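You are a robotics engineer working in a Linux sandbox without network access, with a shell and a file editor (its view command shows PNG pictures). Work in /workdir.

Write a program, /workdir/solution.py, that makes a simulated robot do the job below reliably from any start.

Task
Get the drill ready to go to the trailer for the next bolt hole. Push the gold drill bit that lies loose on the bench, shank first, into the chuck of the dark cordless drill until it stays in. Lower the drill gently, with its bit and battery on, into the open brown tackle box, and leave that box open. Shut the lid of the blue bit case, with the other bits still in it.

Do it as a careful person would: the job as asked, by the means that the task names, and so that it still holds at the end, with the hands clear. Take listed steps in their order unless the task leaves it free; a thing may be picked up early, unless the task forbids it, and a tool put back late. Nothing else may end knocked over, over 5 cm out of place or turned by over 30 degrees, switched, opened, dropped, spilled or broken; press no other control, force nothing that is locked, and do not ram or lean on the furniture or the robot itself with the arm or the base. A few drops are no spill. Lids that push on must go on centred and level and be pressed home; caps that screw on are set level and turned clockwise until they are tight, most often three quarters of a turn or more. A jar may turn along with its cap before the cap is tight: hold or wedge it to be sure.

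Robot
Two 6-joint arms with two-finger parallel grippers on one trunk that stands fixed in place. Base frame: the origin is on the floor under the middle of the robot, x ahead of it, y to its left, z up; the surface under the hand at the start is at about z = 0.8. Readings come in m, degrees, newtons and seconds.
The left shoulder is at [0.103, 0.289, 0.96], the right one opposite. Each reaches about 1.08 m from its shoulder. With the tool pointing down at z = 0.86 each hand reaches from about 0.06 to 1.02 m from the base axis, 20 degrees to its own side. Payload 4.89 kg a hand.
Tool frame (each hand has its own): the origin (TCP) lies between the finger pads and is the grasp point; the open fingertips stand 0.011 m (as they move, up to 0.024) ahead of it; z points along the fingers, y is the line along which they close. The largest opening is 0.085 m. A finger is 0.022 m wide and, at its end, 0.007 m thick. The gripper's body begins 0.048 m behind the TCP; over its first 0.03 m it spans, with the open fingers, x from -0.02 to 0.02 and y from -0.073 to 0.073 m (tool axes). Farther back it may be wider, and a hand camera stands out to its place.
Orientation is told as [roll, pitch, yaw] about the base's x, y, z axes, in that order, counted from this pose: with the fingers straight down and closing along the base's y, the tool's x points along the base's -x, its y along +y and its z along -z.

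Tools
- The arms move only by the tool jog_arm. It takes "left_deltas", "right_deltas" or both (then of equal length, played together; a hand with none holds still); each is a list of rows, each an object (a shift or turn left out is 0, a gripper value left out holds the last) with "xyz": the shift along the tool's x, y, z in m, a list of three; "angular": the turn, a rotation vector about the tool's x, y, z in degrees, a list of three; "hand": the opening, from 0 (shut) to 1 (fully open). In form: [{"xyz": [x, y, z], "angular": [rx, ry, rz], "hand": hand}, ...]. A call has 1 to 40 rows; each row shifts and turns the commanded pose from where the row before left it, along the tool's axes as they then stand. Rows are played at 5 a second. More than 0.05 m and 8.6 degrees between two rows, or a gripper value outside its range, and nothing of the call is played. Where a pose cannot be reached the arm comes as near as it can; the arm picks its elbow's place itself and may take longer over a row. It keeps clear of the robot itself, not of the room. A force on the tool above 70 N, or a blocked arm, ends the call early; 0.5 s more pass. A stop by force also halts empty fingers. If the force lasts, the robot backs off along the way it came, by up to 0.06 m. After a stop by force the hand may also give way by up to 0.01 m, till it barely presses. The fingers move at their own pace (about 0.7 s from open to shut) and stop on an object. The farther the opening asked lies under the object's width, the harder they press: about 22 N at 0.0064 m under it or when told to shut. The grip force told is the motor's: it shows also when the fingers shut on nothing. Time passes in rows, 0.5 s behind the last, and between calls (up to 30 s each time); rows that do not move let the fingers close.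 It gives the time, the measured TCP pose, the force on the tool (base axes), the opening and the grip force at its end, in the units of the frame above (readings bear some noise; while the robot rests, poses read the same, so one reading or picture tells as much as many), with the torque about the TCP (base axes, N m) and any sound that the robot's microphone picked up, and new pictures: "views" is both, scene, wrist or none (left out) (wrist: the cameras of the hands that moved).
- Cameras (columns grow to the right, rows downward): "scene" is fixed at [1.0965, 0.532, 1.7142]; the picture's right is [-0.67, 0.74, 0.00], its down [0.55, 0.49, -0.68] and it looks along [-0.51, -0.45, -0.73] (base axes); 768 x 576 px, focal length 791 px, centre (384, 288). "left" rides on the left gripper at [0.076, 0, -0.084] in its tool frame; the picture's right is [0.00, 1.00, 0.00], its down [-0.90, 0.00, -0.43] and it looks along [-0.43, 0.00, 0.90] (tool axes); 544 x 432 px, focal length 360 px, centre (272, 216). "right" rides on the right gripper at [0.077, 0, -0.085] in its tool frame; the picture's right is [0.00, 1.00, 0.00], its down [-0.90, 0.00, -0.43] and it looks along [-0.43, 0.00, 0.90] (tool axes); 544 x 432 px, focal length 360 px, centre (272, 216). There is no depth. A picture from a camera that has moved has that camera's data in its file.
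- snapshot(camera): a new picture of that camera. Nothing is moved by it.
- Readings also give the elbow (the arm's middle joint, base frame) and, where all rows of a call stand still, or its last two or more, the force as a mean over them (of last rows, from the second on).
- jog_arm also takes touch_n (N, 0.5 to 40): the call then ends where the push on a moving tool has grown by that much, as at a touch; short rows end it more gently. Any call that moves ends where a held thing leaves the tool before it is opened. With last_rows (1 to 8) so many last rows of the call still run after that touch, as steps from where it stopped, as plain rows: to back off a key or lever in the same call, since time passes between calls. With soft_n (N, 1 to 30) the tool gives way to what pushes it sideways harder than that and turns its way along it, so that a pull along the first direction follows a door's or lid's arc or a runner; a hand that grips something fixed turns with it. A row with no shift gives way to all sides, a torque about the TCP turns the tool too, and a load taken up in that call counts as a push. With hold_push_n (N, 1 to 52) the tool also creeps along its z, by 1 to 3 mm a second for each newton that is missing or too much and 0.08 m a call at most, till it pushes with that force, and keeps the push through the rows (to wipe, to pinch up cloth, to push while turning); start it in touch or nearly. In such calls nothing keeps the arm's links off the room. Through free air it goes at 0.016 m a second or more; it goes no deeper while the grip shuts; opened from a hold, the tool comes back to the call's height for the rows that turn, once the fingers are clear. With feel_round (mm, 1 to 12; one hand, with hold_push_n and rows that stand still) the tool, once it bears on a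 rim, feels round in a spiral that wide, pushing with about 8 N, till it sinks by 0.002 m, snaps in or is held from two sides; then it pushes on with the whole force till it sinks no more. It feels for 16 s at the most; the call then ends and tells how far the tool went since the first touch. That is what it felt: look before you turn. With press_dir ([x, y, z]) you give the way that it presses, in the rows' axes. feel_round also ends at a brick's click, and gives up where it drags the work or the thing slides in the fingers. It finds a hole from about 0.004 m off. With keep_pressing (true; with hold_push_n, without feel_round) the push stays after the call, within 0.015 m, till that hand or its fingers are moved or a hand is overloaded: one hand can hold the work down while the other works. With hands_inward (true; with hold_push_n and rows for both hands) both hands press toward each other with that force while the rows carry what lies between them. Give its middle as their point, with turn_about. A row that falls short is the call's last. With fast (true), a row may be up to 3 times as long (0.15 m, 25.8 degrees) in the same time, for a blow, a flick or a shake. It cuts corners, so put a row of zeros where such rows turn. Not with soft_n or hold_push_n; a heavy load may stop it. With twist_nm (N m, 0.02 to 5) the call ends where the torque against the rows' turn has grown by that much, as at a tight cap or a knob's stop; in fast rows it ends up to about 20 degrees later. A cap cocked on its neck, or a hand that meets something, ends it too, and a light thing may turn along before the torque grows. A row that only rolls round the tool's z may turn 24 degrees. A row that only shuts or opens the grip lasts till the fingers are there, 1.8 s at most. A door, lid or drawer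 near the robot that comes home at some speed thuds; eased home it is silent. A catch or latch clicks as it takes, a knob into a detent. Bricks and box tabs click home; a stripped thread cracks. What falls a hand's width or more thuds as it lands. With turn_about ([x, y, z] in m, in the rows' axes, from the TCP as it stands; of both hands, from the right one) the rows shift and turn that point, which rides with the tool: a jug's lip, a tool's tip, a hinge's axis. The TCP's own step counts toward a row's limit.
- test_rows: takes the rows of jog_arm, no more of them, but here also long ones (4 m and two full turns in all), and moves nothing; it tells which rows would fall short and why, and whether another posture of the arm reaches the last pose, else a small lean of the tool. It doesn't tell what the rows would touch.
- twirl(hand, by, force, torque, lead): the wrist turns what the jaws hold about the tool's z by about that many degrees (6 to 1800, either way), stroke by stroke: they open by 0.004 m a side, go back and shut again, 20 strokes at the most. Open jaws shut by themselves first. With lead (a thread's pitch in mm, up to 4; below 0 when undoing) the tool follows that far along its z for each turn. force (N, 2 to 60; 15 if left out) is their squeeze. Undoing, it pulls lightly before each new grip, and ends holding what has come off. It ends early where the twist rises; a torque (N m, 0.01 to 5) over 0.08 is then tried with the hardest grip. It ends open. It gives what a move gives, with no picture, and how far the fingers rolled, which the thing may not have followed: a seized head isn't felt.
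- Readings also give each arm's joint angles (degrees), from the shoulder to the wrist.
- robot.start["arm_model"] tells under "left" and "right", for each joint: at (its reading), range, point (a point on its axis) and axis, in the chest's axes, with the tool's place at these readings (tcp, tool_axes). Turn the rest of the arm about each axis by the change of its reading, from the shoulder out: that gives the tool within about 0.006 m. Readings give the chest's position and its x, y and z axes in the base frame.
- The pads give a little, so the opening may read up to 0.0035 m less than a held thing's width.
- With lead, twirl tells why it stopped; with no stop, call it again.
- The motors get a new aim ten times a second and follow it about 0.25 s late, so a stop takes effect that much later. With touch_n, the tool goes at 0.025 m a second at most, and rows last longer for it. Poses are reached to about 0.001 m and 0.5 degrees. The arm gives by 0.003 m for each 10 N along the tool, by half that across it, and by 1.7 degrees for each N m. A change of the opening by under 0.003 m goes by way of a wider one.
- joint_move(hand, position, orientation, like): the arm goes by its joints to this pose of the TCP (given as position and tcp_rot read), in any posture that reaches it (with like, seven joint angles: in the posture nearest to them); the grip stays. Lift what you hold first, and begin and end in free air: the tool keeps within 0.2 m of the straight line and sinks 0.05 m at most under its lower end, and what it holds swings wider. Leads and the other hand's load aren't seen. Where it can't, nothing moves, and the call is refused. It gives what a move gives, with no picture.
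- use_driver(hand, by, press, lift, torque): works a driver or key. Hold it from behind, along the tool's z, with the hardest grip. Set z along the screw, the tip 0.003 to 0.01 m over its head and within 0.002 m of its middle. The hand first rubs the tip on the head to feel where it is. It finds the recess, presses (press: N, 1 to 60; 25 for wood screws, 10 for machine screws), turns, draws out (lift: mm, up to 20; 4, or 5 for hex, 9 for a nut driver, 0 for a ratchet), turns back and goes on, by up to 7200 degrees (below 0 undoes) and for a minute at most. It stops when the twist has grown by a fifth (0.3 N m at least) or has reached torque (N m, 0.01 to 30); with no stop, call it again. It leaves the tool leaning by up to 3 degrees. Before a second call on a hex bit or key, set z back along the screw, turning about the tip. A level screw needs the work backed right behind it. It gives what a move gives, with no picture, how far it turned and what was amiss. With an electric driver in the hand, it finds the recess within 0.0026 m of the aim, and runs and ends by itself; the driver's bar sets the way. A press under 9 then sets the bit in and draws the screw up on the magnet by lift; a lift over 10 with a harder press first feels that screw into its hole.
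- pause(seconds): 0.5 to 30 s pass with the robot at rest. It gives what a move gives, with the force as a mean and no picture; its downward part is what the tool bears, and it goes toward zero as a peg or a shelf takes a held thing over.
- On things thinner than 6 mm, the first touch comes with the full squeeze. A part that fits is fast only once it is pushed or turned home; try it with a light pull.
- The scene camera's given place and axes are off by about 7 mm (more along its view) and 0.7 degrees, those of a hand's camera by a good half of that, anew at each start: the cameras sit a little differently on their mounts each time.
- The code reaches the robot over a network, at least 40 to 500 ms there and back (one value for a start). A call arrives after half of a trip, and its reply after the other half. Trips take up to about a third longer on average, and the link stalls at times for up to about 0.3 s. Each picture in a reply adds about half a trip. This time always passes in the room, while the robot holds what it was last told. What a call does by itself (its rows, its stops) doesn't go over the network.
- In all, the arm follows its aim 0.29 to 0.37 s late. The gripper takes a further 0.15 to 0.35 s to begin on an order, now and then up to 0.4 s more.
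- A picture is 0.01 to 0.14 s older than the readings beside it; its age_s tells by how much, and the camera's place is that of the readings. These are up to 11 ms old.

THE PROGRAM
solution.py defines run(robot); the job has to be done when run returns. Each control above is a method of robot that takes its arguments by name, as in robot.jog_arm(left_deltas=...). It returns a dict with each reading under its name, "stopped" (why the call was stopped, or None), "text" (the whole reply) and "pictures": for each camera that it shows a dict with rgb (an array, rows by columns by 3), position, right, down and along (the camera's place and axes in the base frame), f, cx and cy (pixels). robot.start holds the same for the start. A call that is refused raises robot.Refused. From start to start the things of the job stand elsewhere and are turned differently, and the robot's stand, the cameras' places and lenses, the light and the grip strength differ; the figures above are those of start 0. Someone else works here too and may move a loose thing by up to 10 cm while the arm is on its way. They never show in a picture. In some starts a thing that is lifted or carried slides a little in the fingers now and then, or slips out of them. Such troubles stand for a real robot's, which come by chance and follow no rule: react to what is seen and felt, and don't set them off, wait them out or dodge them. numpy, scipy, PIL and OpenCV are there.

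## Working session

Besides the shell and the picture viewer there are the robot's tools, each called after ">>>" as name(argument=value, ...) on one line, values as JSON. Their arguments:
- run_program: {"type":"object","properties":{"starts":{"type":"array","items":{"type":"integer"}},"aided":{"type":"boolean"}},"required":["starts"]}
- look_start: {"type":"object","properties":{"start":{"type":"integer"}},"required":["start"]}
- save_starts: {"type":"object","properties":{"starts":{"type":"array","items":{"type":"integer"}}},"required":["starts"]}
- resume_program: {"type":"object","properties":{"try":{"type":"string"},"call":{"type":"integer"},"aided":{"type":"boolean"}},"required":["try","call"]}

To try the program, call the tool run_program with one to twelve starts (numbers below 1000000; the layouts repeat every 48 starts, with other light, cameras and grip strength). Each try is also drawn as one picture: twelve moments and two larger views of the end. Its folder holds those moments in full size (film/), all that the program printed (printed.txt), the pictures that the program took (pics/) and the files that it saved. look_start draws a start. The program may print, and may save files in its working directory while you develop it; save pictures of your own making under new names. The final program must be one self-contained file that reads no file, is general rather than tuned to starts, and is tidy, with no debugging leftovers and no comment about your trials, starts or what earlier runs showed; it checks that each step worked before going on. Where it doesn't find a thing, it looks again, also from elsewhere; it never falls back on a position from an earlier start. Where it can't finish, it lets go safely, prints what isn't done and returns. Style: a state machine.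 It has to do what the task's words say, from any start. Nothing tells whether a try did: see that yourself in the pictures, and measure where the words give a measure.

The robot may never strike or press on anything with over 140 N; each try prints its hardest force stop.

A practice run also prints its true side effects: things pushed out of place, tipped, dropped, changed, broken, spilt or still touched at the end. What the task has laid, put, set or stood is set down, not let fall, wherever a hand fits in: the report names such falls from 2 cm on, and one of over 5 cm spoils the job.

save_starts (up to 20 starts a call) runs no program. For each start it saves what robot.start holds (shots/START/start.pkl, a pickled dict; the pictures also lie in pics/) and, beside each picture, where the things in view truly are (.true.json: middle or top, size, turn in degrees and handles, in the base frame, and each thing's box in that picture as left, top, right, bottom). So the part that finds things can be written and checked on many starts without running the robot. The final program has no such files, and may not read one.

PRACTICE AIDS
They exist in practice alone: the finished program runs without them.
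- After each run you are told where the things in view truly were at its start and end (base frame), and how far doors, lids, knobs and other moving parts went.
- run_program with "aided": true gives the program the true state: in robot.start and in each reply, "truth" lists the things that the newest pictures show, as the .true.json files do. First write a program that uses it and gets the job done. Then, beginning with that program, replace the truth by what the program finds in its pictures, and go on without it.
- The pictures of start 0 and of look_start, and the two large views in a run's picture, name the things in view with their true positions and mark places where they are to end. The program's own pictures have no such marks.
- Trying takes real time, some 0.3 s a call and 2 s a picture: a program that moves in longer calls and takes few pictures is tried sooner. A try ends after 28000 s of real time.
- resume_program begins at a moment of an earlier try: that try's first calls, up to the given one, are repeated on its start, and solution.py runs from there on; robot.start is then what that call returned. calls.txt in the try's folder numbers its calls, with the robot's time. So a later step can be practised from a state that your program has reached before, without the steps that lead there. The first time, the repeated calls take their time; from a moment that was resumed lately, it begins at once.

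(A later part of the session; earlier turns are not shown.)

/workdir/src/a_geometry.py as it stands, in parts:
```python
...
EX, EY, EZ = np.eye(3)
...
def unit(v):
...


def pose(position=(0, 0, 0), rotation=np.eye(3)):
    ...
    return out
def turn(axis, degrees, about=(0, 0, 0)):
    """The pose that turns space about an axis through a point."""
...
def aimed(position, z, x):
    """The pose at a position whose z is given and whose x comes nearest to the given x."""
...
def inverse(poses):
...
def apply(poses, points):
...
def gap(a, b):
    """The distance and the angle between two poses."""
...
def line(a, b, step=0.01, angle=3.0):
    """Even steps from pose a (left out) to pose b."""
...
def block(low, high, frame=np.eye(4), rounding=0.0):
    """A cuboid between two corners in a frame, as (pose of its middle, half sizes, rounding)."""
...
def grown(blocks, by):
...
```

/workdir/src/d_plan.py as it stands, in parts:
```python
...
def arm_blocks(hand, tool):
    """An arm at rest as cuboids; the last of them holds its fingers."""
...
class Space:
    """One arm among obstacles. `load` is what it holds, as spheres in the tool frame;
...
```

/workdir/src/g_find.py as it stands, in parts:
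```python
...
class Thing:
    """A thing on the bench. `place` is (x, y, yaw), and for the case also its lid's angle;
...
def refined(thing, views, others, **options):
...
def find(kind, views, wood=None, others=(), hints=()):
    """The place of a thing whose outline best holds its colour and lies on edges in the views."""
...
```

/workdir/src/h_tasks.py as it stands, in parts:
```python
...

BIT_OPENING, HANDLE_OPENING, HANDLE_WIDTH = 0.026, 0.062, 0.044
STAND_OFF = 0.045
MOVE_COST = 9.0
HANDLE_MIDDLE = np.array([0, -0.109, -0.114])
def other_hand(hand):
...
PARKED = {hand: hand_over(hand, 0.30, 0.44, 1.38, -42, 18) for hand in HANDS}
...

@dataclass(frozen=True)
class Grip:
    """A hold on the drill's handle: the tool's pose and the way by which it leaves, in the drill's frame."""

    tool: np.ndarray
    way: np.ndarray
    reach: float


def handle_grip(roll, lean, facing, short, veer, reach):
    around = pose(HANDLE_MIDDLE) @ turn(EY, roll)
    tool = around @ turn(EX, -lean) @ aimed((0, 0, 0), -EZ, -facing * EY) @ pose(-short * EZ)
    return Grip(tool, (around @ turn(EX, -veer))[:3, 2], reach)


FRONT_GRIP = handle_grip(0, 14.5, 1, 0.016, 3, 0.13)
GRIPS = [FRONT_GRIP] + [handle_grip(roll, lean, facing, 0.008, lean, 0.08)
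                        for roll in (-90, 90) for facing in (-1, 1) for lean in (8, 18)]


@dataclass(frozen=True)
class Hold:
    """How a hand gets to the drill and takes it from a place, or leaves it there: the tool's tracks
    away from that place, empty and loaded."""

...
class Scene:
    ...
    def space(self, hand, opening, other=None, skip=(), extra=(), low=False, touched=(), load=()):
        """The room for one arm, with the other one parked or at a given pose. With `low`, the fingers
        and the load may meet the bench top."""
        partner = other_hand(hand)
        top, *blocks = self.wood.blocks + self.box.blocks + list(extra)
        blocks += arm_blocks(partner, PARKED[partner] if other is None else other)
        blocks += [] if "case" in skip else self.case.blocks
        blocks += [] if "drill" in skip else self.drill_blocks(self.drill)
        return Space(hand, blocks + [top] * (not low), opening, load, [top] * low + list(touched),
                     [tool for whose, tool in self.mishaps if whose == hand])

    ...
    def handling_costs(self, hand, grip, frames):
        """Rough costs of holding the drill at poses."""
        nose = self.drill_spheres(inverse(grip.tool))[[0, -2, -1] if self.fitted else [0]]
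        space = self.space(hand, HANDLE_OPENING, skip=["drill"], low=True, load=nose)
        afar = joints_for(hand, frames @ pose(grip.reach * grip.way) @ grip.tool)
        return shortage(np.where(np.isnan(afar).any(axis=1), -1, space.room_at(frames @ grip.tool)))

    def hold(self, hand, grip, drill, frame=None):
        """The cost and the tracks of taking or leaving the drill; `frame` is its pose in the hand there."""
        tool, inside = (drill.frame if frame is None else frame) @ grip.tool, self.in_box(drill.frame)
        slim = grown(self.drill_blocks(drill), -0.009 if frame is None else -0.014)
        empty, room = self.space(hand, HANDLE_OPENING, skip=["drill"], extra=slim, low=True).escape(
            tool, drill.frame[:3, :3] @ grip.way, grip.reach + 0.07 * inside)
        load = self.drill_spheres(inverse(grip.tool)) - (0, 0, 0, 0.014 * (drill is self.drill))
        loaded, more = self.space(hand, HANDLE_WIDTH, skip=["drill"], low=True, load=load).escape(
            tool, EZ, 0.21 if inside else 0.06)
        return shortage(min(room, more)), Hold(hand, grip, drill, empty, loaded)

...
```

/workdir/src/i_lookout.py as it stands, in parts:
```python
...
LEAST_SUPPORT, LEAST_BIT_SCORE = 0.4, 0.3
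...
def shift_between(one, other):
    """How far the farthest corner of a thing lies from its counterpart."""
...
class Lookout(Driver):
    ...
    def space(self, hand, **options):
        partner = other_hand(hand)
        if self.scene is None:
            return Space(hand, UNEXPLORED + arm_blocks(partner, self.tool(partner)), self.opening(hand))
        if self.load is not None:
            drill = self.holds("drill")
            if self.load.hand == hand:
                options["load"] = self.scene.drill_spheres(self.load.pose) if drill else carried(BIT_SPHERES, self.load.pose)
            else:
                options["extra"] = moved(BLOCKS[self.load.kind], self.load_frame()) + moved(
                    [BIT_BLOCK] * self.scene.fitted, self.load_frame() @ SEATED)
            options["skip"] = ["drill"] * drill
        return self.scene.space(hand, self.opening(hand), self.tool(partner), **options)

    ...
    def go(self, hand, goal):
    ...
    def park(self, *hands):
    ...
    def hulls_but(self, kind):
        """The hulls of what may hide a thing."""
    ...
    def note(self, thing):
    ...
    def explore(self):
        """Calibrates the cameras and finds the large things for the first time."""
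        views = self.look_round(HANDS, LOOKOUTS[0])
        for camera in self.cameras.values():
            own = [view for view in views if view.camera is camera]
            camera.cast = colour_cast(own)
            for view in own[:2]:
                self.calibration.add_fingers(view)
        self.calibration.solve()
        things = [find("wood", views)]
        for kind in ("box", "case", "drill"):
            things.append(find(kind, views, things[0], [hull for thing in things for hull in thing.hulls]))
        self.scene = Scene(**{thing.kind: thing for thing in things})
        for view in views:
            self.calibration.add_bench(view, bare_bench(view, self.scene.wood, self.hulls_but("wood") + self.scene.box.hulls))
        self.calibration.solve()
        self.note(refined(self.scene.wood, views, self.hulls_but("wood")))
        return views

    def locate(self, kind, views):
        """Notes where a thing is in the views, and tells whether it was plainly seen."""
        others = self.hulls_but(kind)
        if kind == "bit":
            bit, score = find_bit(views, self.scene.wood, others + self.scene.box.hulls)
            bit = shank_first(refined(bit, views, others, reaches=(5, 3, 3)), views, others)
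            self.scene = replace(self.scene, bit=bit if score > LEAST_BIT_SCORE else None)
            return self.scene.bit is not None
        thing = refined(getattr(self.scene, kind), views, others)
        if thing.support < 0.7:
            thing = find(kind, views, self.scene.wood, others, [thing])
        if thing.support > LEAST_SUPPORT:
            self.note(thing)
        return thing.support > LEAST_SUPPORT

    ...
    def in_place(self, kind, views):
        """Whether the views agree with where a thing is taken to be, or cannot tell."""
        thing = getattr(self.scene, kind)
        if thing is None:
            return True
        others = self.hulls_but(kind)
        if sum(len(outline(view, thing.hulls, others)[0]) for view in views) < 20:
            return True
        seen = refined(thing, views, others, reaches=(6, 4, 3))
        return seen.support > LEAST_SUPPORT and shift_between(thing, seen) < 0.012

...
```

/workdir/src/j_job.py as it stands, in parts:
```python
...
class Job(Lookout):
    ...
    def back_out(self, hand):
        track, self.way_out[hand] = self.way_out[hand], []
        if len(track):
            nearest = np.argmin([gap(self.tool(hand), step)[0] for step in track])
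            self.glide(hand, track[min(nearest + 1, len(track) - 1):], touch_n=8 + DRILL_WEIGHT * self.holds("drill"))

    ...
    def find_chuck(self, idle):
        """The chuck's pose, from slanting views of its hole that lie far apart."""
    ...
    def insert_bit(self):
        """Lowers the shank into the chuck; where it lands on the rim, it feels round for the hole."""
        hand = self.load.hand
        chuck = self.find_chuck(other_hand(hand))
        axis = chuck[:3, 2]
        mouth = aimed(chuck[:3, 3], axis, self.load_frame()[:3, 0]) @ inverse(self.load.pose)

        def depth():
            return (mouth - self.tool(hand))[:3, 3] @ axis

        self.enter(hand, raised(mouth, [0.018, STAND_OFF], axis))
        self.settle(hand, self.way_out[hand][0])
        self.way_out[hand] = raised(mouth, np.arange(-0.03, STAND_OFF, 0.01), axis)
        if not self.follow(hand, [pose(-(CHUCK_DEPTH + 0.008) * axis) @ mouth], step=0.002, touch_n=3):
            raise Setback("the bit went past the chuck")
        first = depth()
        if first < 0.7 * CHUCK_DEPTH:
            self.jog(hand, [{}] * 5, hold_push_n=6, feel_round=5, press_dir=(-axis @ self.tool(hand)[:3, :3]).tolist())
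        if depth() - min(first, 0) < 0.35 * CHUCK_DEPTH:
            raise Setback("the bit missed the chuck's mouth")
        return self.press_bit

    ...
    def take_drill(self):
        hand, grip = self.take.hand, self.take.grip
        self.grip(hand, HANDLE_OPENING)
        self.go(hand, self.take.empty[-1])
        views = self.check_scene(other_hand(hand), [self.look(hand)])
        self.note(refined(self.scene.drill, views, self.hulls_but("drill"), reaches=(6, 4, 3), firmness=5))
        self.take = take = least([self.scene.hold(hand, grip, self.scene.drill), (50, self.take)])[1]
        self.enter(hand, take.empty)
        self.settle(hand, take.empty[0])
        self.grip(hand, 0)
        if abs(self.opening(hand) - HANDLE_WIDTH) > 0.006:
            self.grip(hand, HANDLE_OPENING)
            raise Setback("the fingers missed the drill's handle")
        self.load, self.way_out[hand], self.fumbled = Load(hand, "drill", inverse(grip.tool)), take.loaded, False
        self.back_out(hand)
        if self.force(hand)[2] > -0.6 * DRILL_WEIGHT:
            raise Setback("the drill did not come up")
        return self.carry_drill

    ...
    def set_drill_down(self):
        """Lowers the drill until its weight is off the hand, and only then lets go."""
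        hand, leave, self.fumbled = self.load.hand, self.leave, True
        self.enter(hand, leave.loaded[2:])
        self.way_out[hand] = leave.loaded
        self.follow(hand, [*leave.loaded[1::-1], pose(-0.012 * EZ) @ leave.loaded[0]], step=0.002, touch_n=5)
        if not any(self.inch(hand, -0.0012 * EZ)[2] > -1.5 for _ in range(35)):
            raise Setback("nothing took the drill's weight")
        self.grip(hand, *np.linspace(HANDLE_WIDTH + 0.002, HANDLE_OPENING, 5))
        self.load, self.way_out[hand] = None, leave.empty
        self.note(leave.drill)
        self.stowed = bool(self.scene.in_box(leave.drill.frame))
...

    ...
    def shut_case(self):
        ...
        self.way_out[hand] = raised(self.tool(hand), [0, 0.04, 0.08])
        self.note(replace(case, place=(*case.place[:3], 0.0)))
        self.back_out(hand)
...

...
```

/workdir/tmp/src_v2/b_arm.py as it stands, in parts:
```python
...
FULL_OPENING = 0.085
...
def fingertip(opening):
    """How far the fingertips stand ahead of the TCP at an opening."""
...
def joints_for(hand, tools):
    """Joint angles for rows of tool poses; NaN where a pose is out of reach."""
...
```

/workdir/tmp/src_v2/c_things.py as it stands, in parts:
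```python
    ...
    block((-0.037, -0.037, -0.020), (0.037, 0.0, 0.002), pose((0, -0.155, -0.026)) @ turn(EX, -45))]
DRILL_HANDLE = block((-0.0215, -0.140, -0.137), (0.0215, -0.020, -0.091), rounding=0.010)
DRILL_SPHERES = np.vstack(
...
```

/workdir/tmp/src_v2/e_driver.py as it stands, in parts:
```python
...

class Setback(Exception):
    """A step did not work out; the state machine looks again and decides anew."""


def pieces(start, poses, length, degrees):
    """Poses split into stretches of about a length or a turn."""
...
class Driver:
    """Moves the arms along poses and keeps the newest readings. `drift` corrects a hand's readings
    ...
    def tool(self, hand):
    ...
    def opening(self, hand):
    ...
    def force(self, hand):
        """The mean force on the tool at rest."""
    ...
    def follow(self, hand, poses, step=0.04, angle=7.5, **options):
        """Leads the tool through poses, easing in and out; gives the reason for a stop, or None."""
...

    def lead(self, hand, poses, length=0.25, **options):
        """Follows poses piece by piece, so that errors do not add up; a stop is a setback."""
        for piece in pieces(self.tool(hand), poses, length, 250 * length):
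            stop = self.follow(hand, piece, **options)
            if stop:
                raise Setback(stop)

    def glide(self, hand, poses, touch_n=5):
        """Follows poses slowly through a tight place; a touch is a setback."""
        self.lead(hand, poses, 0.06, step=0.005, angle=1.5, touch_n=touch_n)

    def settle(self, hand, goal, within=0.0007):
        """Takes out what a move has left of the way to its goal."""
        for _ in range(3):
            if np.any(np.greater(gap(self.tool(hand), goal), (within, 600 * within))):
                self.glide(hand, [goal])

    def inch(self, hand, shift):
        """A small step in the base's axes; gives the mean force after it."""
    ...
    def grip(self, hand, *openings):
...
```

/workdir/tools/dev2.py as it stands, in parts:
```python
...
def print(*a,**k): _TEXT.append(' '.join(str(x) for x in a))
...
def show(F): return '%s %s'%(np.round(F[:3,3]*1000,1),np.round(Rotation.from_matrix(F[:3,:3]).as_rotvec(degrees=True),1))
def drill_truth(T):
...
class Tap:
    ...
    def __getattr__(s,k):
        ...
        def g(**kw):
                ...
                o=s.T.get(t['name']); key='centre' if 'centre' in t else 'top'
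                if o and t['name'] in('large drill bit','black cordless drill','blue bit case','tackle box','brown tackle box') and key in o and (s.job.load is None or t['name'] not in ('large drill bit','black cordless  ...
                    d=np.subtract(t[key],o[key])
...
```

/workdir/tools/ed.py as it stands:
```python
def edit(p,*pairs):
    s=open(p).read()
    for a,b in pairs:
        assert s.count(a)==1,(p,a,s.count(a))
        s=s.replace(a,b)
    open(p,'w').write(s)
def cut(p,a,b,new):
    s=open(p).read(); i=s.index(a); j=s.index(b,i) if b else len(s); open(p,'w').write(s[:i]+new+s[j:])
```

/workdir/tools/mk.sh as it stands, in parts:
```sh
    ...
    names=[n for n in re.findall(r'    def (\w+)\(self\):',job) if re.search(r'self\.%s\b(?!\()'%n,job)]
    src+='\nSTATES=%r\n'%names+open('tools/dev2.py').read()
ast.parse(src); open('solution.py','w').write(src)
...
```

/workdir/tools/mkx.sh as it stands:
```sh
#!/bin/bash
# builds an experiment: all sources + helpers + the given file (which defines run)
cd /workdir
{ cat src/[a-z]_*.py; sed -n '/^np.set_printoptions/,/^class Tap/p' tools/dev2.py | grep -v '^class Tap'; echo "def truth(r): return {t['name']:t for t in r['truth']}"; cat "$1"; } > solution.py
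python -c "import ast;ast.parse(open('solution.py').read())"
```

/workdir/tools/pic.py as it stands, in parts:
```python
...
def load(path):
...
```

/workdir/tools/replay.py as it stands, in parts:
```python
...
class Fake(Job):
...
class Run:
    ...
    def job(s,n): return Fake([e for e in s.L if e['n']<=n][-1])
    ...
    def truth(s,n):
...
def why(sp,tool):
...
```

View /workdir/tmp/a.png

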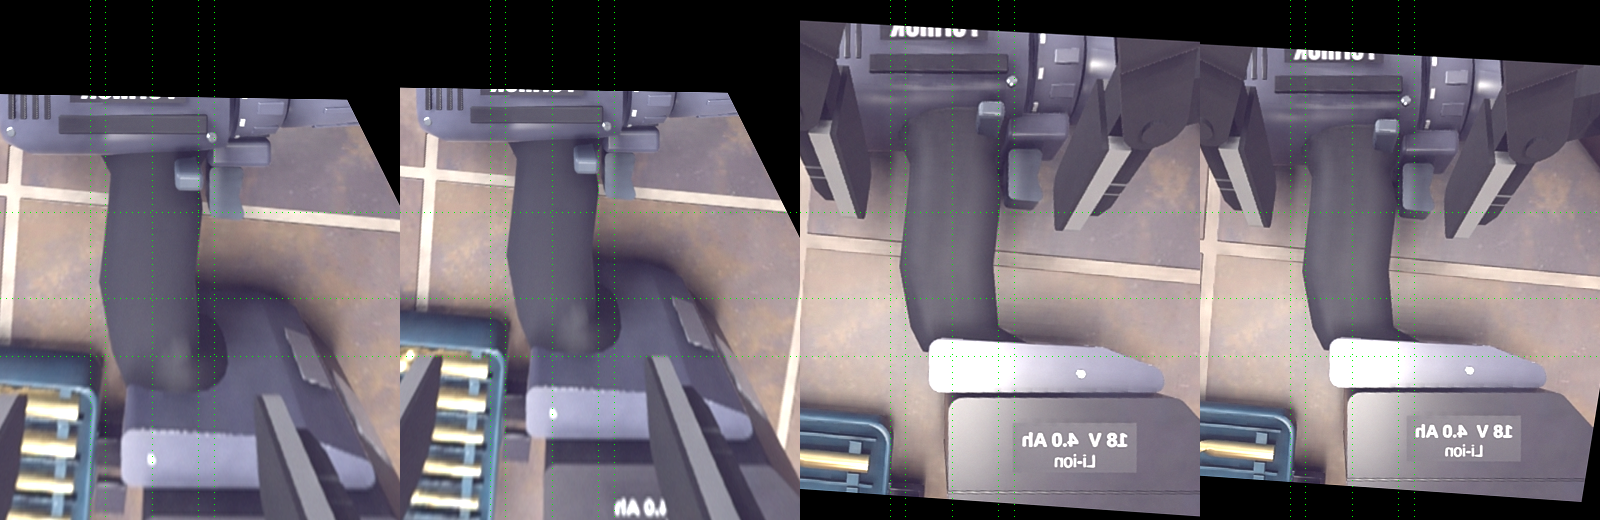

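View /workdir/tmp/b.png

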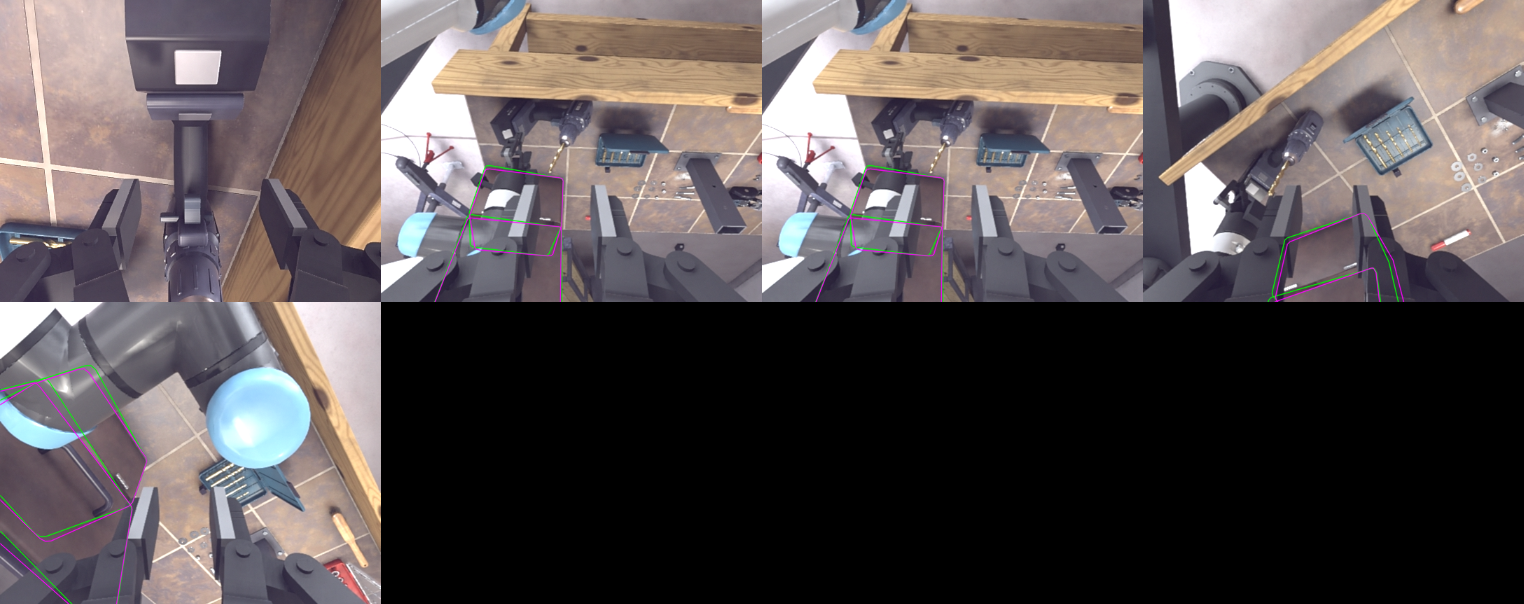

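```bash
cd /workdir && cat > tmp/e3.py <<'EOF'
def run(robot):
    x=Driver(robot); h='left'
    x.glide(h,[x.tool(h)@pose(-0.03*EZ)],touch_n=8); x.grip(h,0.085)
    T=truth(robot.snapshot(camera='scene')); T.update(truth(robot.snapshot(camera='left'))); D=drill_truth(T)
    G=GRIPS[6]; goal=D@G.tool
    print(x.follow(h,[goal],step=0.005,touch_n=5),show(inverse(D)@x.tool(h)))
    for w in (0.075,0.07,0.066,0.062,0.058,0.054,0.05,0):
        x.grip(h,w); T.update(truth(robot.snapshot(camera='left'))); print(w,x.opening(h),x.reading[h+'_grip_force'],x.reading[h+'_ft_force'],show(inverse(D)@drill_truth(T)))
    x.lead(h,[pose(0.08*EZ)@x.tool(h)],0.06,step=0.006); T.update(truth(robot.snapshot(camera='left'))); T.update(truth(robot.snapshot(camera='scene')))
    print(show(inverse(drill_truth(T))@x.tool(h)),'plan',show(G.tool),x.force(h),x.reading[h+'_torque'],x.opening(h))
EOF
tools/mkx.sh tmp/e3.py
```

```text
(no output)
```

>>> resume_program(try="021_start25", call=44, aided=true)

```text
start 25: the program ran to its end; ended at 134 s after 25 calls; force stops 0; side effects: drill floor is still touched; picture: runs/022_start25/film.png
truly, at the start (base frame, m): drill chuck middle [0.704, -0.072, 0.828], turned to -6.3 degrees (shut 0.0, open 360.0); black cordless drill middle [0.704, 0.023, 0.832], turned -140.0 degrees; tackle box top [0.832, -0.237, 0.804], turned -89.0 degrees; blue bit case lid middle [0.702, 0.317, 0.888], turned to 111.9 degrees (shut 0.0, open 112.0); drill speed switch middle [0.63, -0.039, 0.826], slid to 0.0 (shut 0.0, open 0.01); tackle box lid middle [0.833, -0.379, 1.136], turned to 98.0 degrees (shut 0.0, open 98.0); large drill bit middle [0.47, -0.045, 0.805], turned -135.0 degrees; drill clutch ring middle [0.68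, -0.043, 0.828], turned to 0.0 degrees (shut 0.0, open 120.0); thickest drill bit middle [0.736, 0.203, 0.809], turned -135.0 degrees; drill direction switch middle [0.686, 0.002, 0.835], slid to 0.005 (shut -0.005, open 0.005); thick drill bit middle [0.76, 0.22, 0.808], turned -135.0 degrees; blue bit case middle [0.776, 0.243, 0.811], turned -135.0 degrees; medium drill bit middle [0.785, 0.234, 0.807], turned -135.0 degrees; drill trigger middle [0.713, -0.002, 0.831], slid to -0.0 (shut 0.0, open 0.008); brown tackle box middle [0.832, -0.241, 0.895], turned -89.0 degrees; thin drill bit middle [0.807, 0.251, 0.806], turned -135.0 degrees
truly, at the end (base frame, m): drill chuck middle [0.711, -0.063, 0.887], turned to -6.3 degrees (shut 0.0, open 360.0); black cordless drill middle [0.703, 0.031, 0.904], turned -121.0 degrees; tackle box top [0.832, -0.237, 0.804], turned -89.0 degrees; blue bit case lid middle [0.702, 0.317, 0.888], turned to 111.9 degrees (shut 0.0, open 112.0); drill trigger middle [0.713, 0.007, 0.901], slid to -0.0 (shut 0.0, open 0.008); drill direction switch middle [0.686, 0.008, 0.903], slid to 0.005 (shut -0.005, open 0.005); drill battery middle [0.817, 0.079, 0.927], turned -121.0 degrees; drill clutch ring middle [0.684, -0.036, 0.889], turned to -0.0 degrees (shut 0.0, open 120.0); blue bit case latch middle [0.81, 0.156, 0.818], slid to 0.0 (shut 0.0, open 0.022); thickest drill bit middle [0.736, 0.203, 0.809], turned -135.0 degrees; thick drill bit middle [0.76, 0.22, 0.808], turned -135.0 degrees; medium drill bit middle [0.785, 0.234, 0.807], turned -135.0 degrees; blue bit case middle [0.776, 0.243, 0.811], turned -135.0 degrees; thin drill bit middle [0.807, 0.251, 0.806], turned -135.0 degrees; thinnest drill bit middle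 [0.831, 0.267, 0.806], turned -135.0 degrees; large drill bit middle [0.47, -0.045, 0.805], turned -135.0 degrees
truly, parts that move: drill chuck turns from 0 (shut) to 360 (open) degrees: -6.3 at the start, -6.3 to -6.3 on the way, -6.3 at the end; blue bit case lid turns from 0 (shut) to 112 (open) degrees: 111.9 at the start, 111.9 to 111.9 on the way, 111.9 at the end; drill speed switch slides from 0 (shut) to 10 (open) mm: 0 at the start, 0 to 0 on the way, -0 at the end; tackle box lid turns from 0 (shut) to 98 (open) degrees: 98 at the start, 98 to 98 on the way, 98 at the end; drill clutch ring turns from 0 (shut) to 120 (open) degrees: 0 at the start, 0 to 0 on the way, -0 at the end; drill direction switch slides from -5 (shut) to 5 (open) mm: 5 at the start, 5 to 5 on the way, 5 at the end; drill trigger slides from 0 (shut) to 8 (open) mm: -0 at the start, -0 to -0 on the way, -0 at the end; blue bit case latch slides from 0 (shut) to 22 (open) mm: 0 at the start, 0 to 0 on the way, 0 at the end
None [   6.9 -105.9 -113. ] [-59.5 -82.7  82. ]
0.075 0.0762 2.7 [1.2, -3.1, 3.0] [-0.2 -2.8 -0.3] [ 1.6 -0.1 -0. ]
0.07 0.0703 1.8 [2.3, -1.9, 0.2] [-0.4 -7.  -0.6] [ 3.2 -0.2  0. ]
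0.066 0.0671 3.0 [3.1, -3.3, 1.0] [-0.4 -7.7 -1.4] [ 3.6 -0.2 -0. ]
0.062 0.0671 22.8 [2.6, -3.8, 0.3] [-0.4 -7.7 -1.4] [ 3.6 -0.2 -0. ]
0.058 0.0671 39.5 [0.1, -3.2, 2.8] [-0.4 -7.7 -1.4] [ 3.6 -0.2 -0. ]
0.054 0.0671 38.5 [3.0, -4.2, 0.1] [-0.4 -7.7 -1.4] [ 3.6 -0.2 -0. ]
0.05 0.0671 38.9 [2.4, -3.1, 0.0] [-0.4 -7.7 -1.4] [ 3.6 -0.2 -0. ]
0 0.0671 39.5 [0.9, -2.4, 2.4] [-0.4 -7.7 -1.4] [ 3.6 -0.2 -0. ]
[   8.2 -106.7 -104.7] [-64.6 -70.8  80.4] plan [   7.6 -106.5 -114. ] [-59.8 -82.3  82.3] [ -0.1   -0.11 -12.9 ] [0.26, 0.25, 0.01] 0.0668
```

```bash
cd /workdir && cat > tmp/e4.py <<'EOF'
def run(robot):
    x=Driver(robot); h='left'
    T=truth(robot.snapshot(camera='scene')); L=T['blue bit case lid']; fwd=unit(np.array([1,-1,0])); A=np.column_stack([fwd,np.cross(EZ,fwd),EZ])
    x.glide(h,[pose(-0.02*fwd)@x.tool(h)],touch_n=20)
    for k in range(22):
        f=x.inch(h,0.004*fwd if k<14 else 0.01*fwd); T=truth(robot.snapshot(camera='scene')) if k%3==0 else None
        print(k,(apply(x.tool(h),fingertip(0)*EZ)-L['pivot'])@A*1000,f@A,T and T['blue bit case lid']['now'],T and T['blue bit case']['centre'],'thud' in x.reading['text'])
EOF
tools/mkx.sh tmp/e4.py
```

```text
(no output)
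```

>>> resume_program(try="021_start1", call=201, aided=true)

```text
start 1: the program ran to its end; ended at 453 s after 32 calls; force stops 0; side effects: none; picture: runs/023_start1/film.png
truly, at the start (base frame, m): drill chuck middle [0.533, 0.186, 0.948], turned to -0.0 degrees (shut 0.0, open 360.0); black cordless drill middle [0.519, 0.154, 0.86], turned -23.0 degrees; tackle box top [0.747, -0.103, 0.804], turned -43.0 degrees; blue bit case lid middle [0.702, 0.316, 0.888], turned to 112.0 degrees (shut 0.0, open 112.0); drill battery middle [0.469, 0.038, 0.864], turned -23.0 degrees; drill speed switch middle [0.555, 0.238, 0.891], slid to 0.0 (shut 0.0, open 0.01); drill clutch ring middle [0.537, 0.197, 0.913], turned to 0.0 degrees (shut 0.0, open 120.0); drill trigger middle [0.519, 0.155, 0.886], slid to -0.0 (shut 0.0, open 0.008); large drill bit middle [0.47, -0.045, 0.805], turned -135.0 degrees; drill direction switch middle [0.533, 0.175, 0.873], slid to 0.005 (shut -0.005, open 0.005); brown tackle box middle [0.75, -0.106, 0.895], turned -43.0 degrees; tackle box lid middle [0.85, -0.201, 1.136], turned to 98.0 degrees (shut 0.0, open 98.0); blue bit case middle [0.776, 0.243, 0.811], turned -135.0 degrees; thick drill bit middle [0.759, 0.219, 0.808], turned -135.0 degrees; thickest drill bit middle [0.736, 0.203, 0.809], turned -135.0 degrees; medium drill bit middle [0.785, 0.233, 0.807], turned -135.0 degrees
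truly, at the end (base frame, m): drill chuck middle [0.742, -0.178, 0.952], turned to 0.2 degrees (shut 0.0, open 360.0); black cordless drill middle [0.745, -0.144, 0.864], turned 174.0 degrees; blue bit case lid middle [0.749, 0.269, 0.889], turned to 60.6 degrees (shut 0.0, open 112.0); thick drill bit middle [0.76, 0.219, 0.808], turned -135.0 degrees; medium drill bit middle [0.785, 0.233, 0.807], turned -135.0 degrees; blue bit case middle [0.776, 0.242, 0.811], turned -135.0 degrees; thin drill bit middle [0.807, 0.25, 0.806], turned -135.0 degrees; thickest drill bit middle [0.736, 0.203, 0.809], turned -135.0 degrees; thinnest drill bit middle [0.831, 0.267, 0.806], turned -135.0 degrees; blue bit case latch middle [0.809, 0.155, 0.818], slid to 0.0 (shut 0.0, open 0.022); fender washer middle [0.981, 0.195, 0.801], turned -135.0 degrees; drill battery middle [0.76, -0.018, 0.868], turned 174.0 degrees; flat washer middle [1.013, 0.23, 0.801], turned -135.0 degrees; lock nut middle [1.035, 0.257, 0.805], turned -95.0 degrees; flat washer middle [1.043, 0.204, 0.801], turned -135.0 degrees; lock nut middle [1.078, 0.237, 0.805], turned -115.0 degrees
truly, parts that move: drill chuck turns from 0 (shut) to 360 (open) degrees: -0 at the start, -0 to 0.2 on the way, 0.2 at the end; blue bit case lid turns from 0 (shut) to 112 (open) degrees: 112 at the start, 60.6 to 112 on the way, 60.6 at the end; drill speed switch slides from 0 (shut) to 10 (open) mm: 0 at the start, 0 to 0 on the way, 0 at the end; drill clutch ring turns from 0 (shut) to 120 (open) degrees: 0 at the start, 0 to 0 on the way, 0 at the end; drill trigger slides from 0 (shut) to 8 (open) mm: -0 at the start, -0 to -0 on the way, -0 at the end; drill direction switch slides from -5 (shut) to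 5 (open) mm: 5 at the start, 5 to 5 on the way, 5 at the end; tackle box lid turns from 0 (shut) to 98 (open) degrees: 98 at the start, 98 to 98 on the way, 98 at the end; blue bit case latch slides from 0 (shut) to 22 (open) mm: 0 at the start, 0 to 0 on the way, 0 at the end
0 [-77.51  -1.19 124.33] [-0.21  0.19  0.21] 111.3 [0.776, 0.242, 0.811] False
1 [-73.12  -1.89 124.43] [-0.33  0.06  0.14] None None False
2 [-69.73  -1.33 124.43] [ 0.15 -0.04 -0.25] None None False
3 [-66.02  -1.54 124.51] [-0.19 -0.16 -0.17] 110.1 [0.776, 0.242, 0.811] False
4 [-61.24  -1.05 124.63] [-0.15  0.04  0.23] None None False
5 [-56.9   -0.91 124.61] [-0.25  0.13  0.  ] None None False
6 [-52.59  -1.82 123.71] [-0.39  0.26 -0.1 ] 105.0 [0.776, 0.242, 0.811] False
7 [-48.98  -1.47 123.71] [-0.13 -0.08 -0.22] None None False
8 [-44.34  -1.12 123.63] [-0.23  0.03  0.43] None None False
9 [-40.42  -1.4  125.11] [-0.35  0.31 -0.24] 99.8 [0.776, 0.242, 0.811] False
10 [-37.2   -0.62 125.03] [ 0.01  0.18 -0.12] None None False
11 [-32.57  -1.61 125.11] [-0.26  0.18 -0.17] None None False
12 [-29.07  -0.98 123.93] [-0.18 -0.06  0.09] 94.9 [0.776, 0.242, 0.811] False
13 [-24.94  -1.47 124.31] [-0.49  0.01 -0.26] None None False
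14 [-14.58  -1.47 124.53] [-0.17  0.14  0.2 ] None None False
15 [ -4.75  -1.68 124.63] [-0.05  0.06  0.15] 84.2 [0.776, 0.242, 0.811] False
16 [  5.08  -1.47 124.93] [-0.1  -0.06  0.08] None None False
17 [ 15.05  -0.83 123.93] [-0.01  0.08  0.12] None None False
18 [ 25.23  -1.97 125.33] [-0.11  0.12  0.02] 71.5 [0.776, 0.242, 0.811] False
19 [ 35.63  -1.61 124.63] [ 0.02  0.28 -0.25] None None False
20 [ 45.1   -1.05 124.93] [ 0.12 -0.05 -0.03] None None False
21 [ 55.    -1.61 124.13] [ 0.14 -0.13  0.06] 60.6 [0.776, 0.242, 0.811] False
```

```bash
cd /workdir && cat > tmp/r6.py <<'EOF'
exec(open('/workdir/tools/replay.py').read())
for d in ('021_start0','021_start1','021_start3','021_start5','021_start6'):
  R=Run(d)
  for e in R.L:
    if e['kind']=='state' and (e['name']=='press_bit' or (d,e['n'])==('021_start3',142)):
        j=Fake(e); h=j.load.hand; o=other_hand(h)
        sp=Space(h,arm_blocks(o,j.tool(o)),0.009); print(d,e['n'],why(sp,j.tool(h)),np.round(joints_for(h,j.tool(h)[None])))
EOF
python tmp/r6.py
```

```text
021_start0 127 [(0.1601, 'link', 29, 9), (0.1872, 'link', 29, 8)] [[  22.   52.   53.   20.   33. -165.]]
021_start1 79 [(0.0561, 'link', 5, 7), (0.0576, 'link', 5, 6)] [[ 13.  25.  95.  49. 143.  15.]]
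021_start3 142 [(0.0192, 'link', 5, 6), (0.0309, 'link', 5, 8)] [[ -14.   50.   51.   11.   69. -161.]]
021_start3 250 [(0.0612, 'link', 5, 6), (0.0612, 'link', 5, 9)] [[ -13.   52.   54.   16.   67. -161.]]
021_start5 129 [(0.125, 'hand', 16, 9), (0.15, 'link', 37, 9)] [[ 11.  27. 123. 209.  34.  44.]]
021_start6 143 [(0.1203, 'hand', 10, 9), (0.1741, 'link', 37, 9)] [[ 13.  25.  90.  49. 130.  17.]]
```

```bash
cd /workdir && python - <<'EOF'
exec(open('/workdir/tools/ed.py').read())
edit('src/c_things.py',('DRILL_HANDLE = block((-0.0215, -0.140, -0.137), (0.0215, -0.020, -0.091), rounding=0.010)','DRILL_HANDLE = block((-0.0215, -0.140, -0.138), (0.0215, -0.020, -0.072), rounding=0.010)'))
cut('src/e_driver.py','    def lead(','    def glide(','''    def lead(self, hand, poses, length=0.25, **options):
        """Follows poses piece by piece, so that errors do not add up. A stop is a setback, but a touch
        only if it is felt twice: a load that shifts in the fingers gives a jolt as well."""
        track = np.vstack([line(a, b) for a, b in zip([self.tool(hand), *poses], poses)])
        for piece in pieces(self.tool(hand), track, length, 250 * length):
            stop = self.follow(hand, piece, **options)
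            if stop and TOUCHED in stop:
                stop = self.follow(hand, self.rest_of(hand, piece), **options)
            if stop or np.any(np.greater(gap(self.tool(hand), piece[-1]), (0.015, 5))):
                raise Setback(stop or f"the {hand} hand fell short")

    def rest_of(self, hand, track):
        """The part of a track that still lies ahead of a hand."""
        nearest = np.argmin([np.dot(gap(self.tool(hand), step), (1, 0.002)) for step in track])
        return track[min(nearest + 1, len(track) - 1):]

''')
edit('src/e_driver.py',('class Setback(Exception):','TOUCHED = "force on the tool changed"\n\n\nclass Setback(Exception):'))
edit('src/h_tasks.py',
('BIT_OPENING, HANDLE_OPENING, HANDLE_WIDTH = 0.026, 0.062, 0.044\nSTAND_OFF = 0.045\n','BIT_OPENING, STAND_OFF, ARMS_APART = 0.026, 0.045, 0.025\n'),
('''        blocks += arm_blocks(partner, PARKED[partner] if other is None else other)''','''        blocks += grown(arm_blocks(partner, PARKED[partner] if other is None else other), ARMS_APART)'''),
('''        space = self.space(hand, HANDLE_OPENING, skip=["drill"], low=True, load=nose)''','''        space = self.space(hand, grip.opening, skip=["drill"], low=True, load=nose)'''),
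('''self.space(hand, HANDLE_OPENING, skip=["drill"], extra=slim''','''self.space(hand, grip.opening, skip=["drill"], extra=slim'''),
('''self.space(hand, HANDLE_WIDTH, skip''','''self.space(hand, grip.width, skip'''))
cut('src/h_tasks.py','@dataclass(frozen=True)\nclass Grip','@dataclass(frozen=True)\nclass Hold','''@dataclass(frozen=True)
class Grip:
    """A hold on the drill's handle: the tool's pose and the way by which it leaves, in the drill's frame;
    how far that way goes; the handle's width there, and the fingers' opening before they shut."""

    tool: np.ndarray
    way: np.ndarray
    reach: float
    width: float
    opening: float


def handle_grip(around, lean, facing, short, veer, *sizes):
    tool = around @ turn(EX, -lean) @ aimed((0, 0, 0), -EZ, -facing * EY) @ pose(-short * EZ)
    return Grip(tool, (around @ turn(EX, -veer))[:3, 2], *sizes)


FRONT_GRIP = handle_grip(pose(HANDLE_MIDDLE), 14.5, 1, 0.016, 3, 0.13, 0.044, 0.062)
GRIPS = [FRONT_GRIP] + [handle_grip(pose((0, -0.104, -0.105)) @ turn(EX, -3.6) @ turn(EY, roll),
                                    lean, facing, 0.0, lean, 0.09, 0.067, FULL_OPENING)
                        for roll in (-90, 90) for facing in (-1, 1) for lean in (8, 18)]


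''')
edit('src/i_lookout.py',
('''        self.note(refined(self.scene.wood, views, self.hulls_but("wood")))
''','''        for thing in things:
            self.note(refined(thing, views, self.hulls_but(thing.kind)))
'''),
('''        thing = refined(getattr(self.scene, kind), views, others)
        if thing.support < 0.7:
            thing = find(kind, views, self.scene.wood, others, [thing])
        if thing.support > LEAST_SUPPORT:
            self.note(thing)
''','''        known = getattr(self.scene, kind)
        thing = refined(known, views, others)
        if thing.support < 0.7:
            thing = find(kind, views, self.scene.wood, others, [thing])
        still = refined(known, views, others, reaches=(4, 3), firmness=5)
        unmoved = known.support > 0.7 and still.support > 0.8 * thing.support and shift_between(known, still) < 0.008
        if thing.support > LEAST_SUPPORT and not unmoved:
            self.note(thing)
'''),
('seen = refined(thing, views, others, reaches=(6, 4, 3))','seen = refined(thing, views, others, reaches=(6, 4, 3), firmness=1)'),
('UNEXPLORED + arm_blocks(partner, self.tool(partner)), self.opening(hand))','UNEXPLORED + grown(arm_blocks(partner, self.tool(partner)), ARMS_APART),\n                         self.opening(hand))'))
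edit('src/j_job.py',
('''            nearest = np.argmin([gap(self.tool(hand), step)[0] for step in track])
            self.glide(hand, track[min(nearest + 1, len(track) - 1):], touch_n''','''            self.glide(hand, self.rest_of(hand, track), touch_n'''),
('''        chuck = self.find_chuck(other_hand(hand))
''','''        chuck = self.find_chuck(other_hand(hand))
        self.park(other_hand(hand))
'''),
('''        self.grip(hand, HANDLE_OPENING)
        self.go(hand, self.take.empty[-1])''','''        self.grip(hand, grip.opening)
        self.go(hand, self.take.empty[-1])'''),
('''        if abs(self.opening(hand) - HANDLE_WIDTH) > 0.006:
            self.grip(hand, HANDLE_OPENING)''','''        if abs(self.opening(hand) - grip.width) > 0.006:
            self.grip(hand, grip.opening)'''),
('np.linspace(HANDLE_WIDTH + 0.002, HANDLE_OPENING, 5)','np.linspace(leave.grip.width + 0.002, leave.grip.opening, 5)'),
('self.note(replace(case, place=(*case.place[:3], 0.0)))','self.note(Thing("case", (*case.place[:3], 0.0)))'))
s=open('tmp/p11.py').read().replace('HANDLE_WIDTH','take.grip.width').replace('HANDLE_OPENING','take.grip.opening'); open('tmp/p11.py','w').write(s)
edit('tools/dev2.py',("if o and t['name'] in(","if o and not s.job.stowed and t['name'] in("))
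EOF
grep -n "HANDLE_OPENING\|HANDLE_WIDTH" src/*; (OMP_NUM_THREADS=1 python tmp/p11.py 1 3 6 25 28 > tmp/o1.txt 2>&1 &  OMP_NUM_THREADS=1 timeout 560 python tmp/p11.py 30 33 32 26 42 > tmp/o2.txt 2>&1; wait); cat tmp/o1.txt tmp/o2.txt; tools/mk.sh dev
```

```text
1 l:bit 12.8 55 l:BOX[98, 75, 87] lid [ 0.  12.7] 8s
3 l:rest0[90, 91, 77] l:bit 2.5 79 r:BOX[160, 74, 67] lid [ 0. inf] 13s
6 l:rest0[98, 18, 85] l:bit 5.9 52 r:BOX[141, 88, 65] lid [ 0. inf] 24s
25 l:rest3[91, 48, 95] r:rest0[118, 50, 109] r:bit 0.4 66 r:BOX[113, 40, 93] lid [0.  4.5] 19s
28 l:rest3[82, 59, 87] r:rest0[211, 49, 122] r:bit 1.4 58 r:BOX[122, 66, 68] lid [ 0. inf] 20s
30 r:rest3[106, 49, 133] l:rest0[104, 46, 75] r:bit 0.9 52 r:BOX[111, 40, 91] lid [ 0. inf] 15s
33 l:rest3[93, 57, 104] l:rest0[146, 98, 87] l:bit 5.7 69 r:BOX[116, 90, 67] lid [0.  3.9] 32s
32 l:bit 11.7 55 l:BOX[74, 70, 92] lid [ 0. inf] 8s
26 l:rest0[82, 13, 77] l:bit 2.6 169 r:BOX[147, 80, 73] lid [ 0. inf] 17s
42 l:bit 7.9 44 l:BOX[108, 81, 96] lid [0.  4.4] 8s
```

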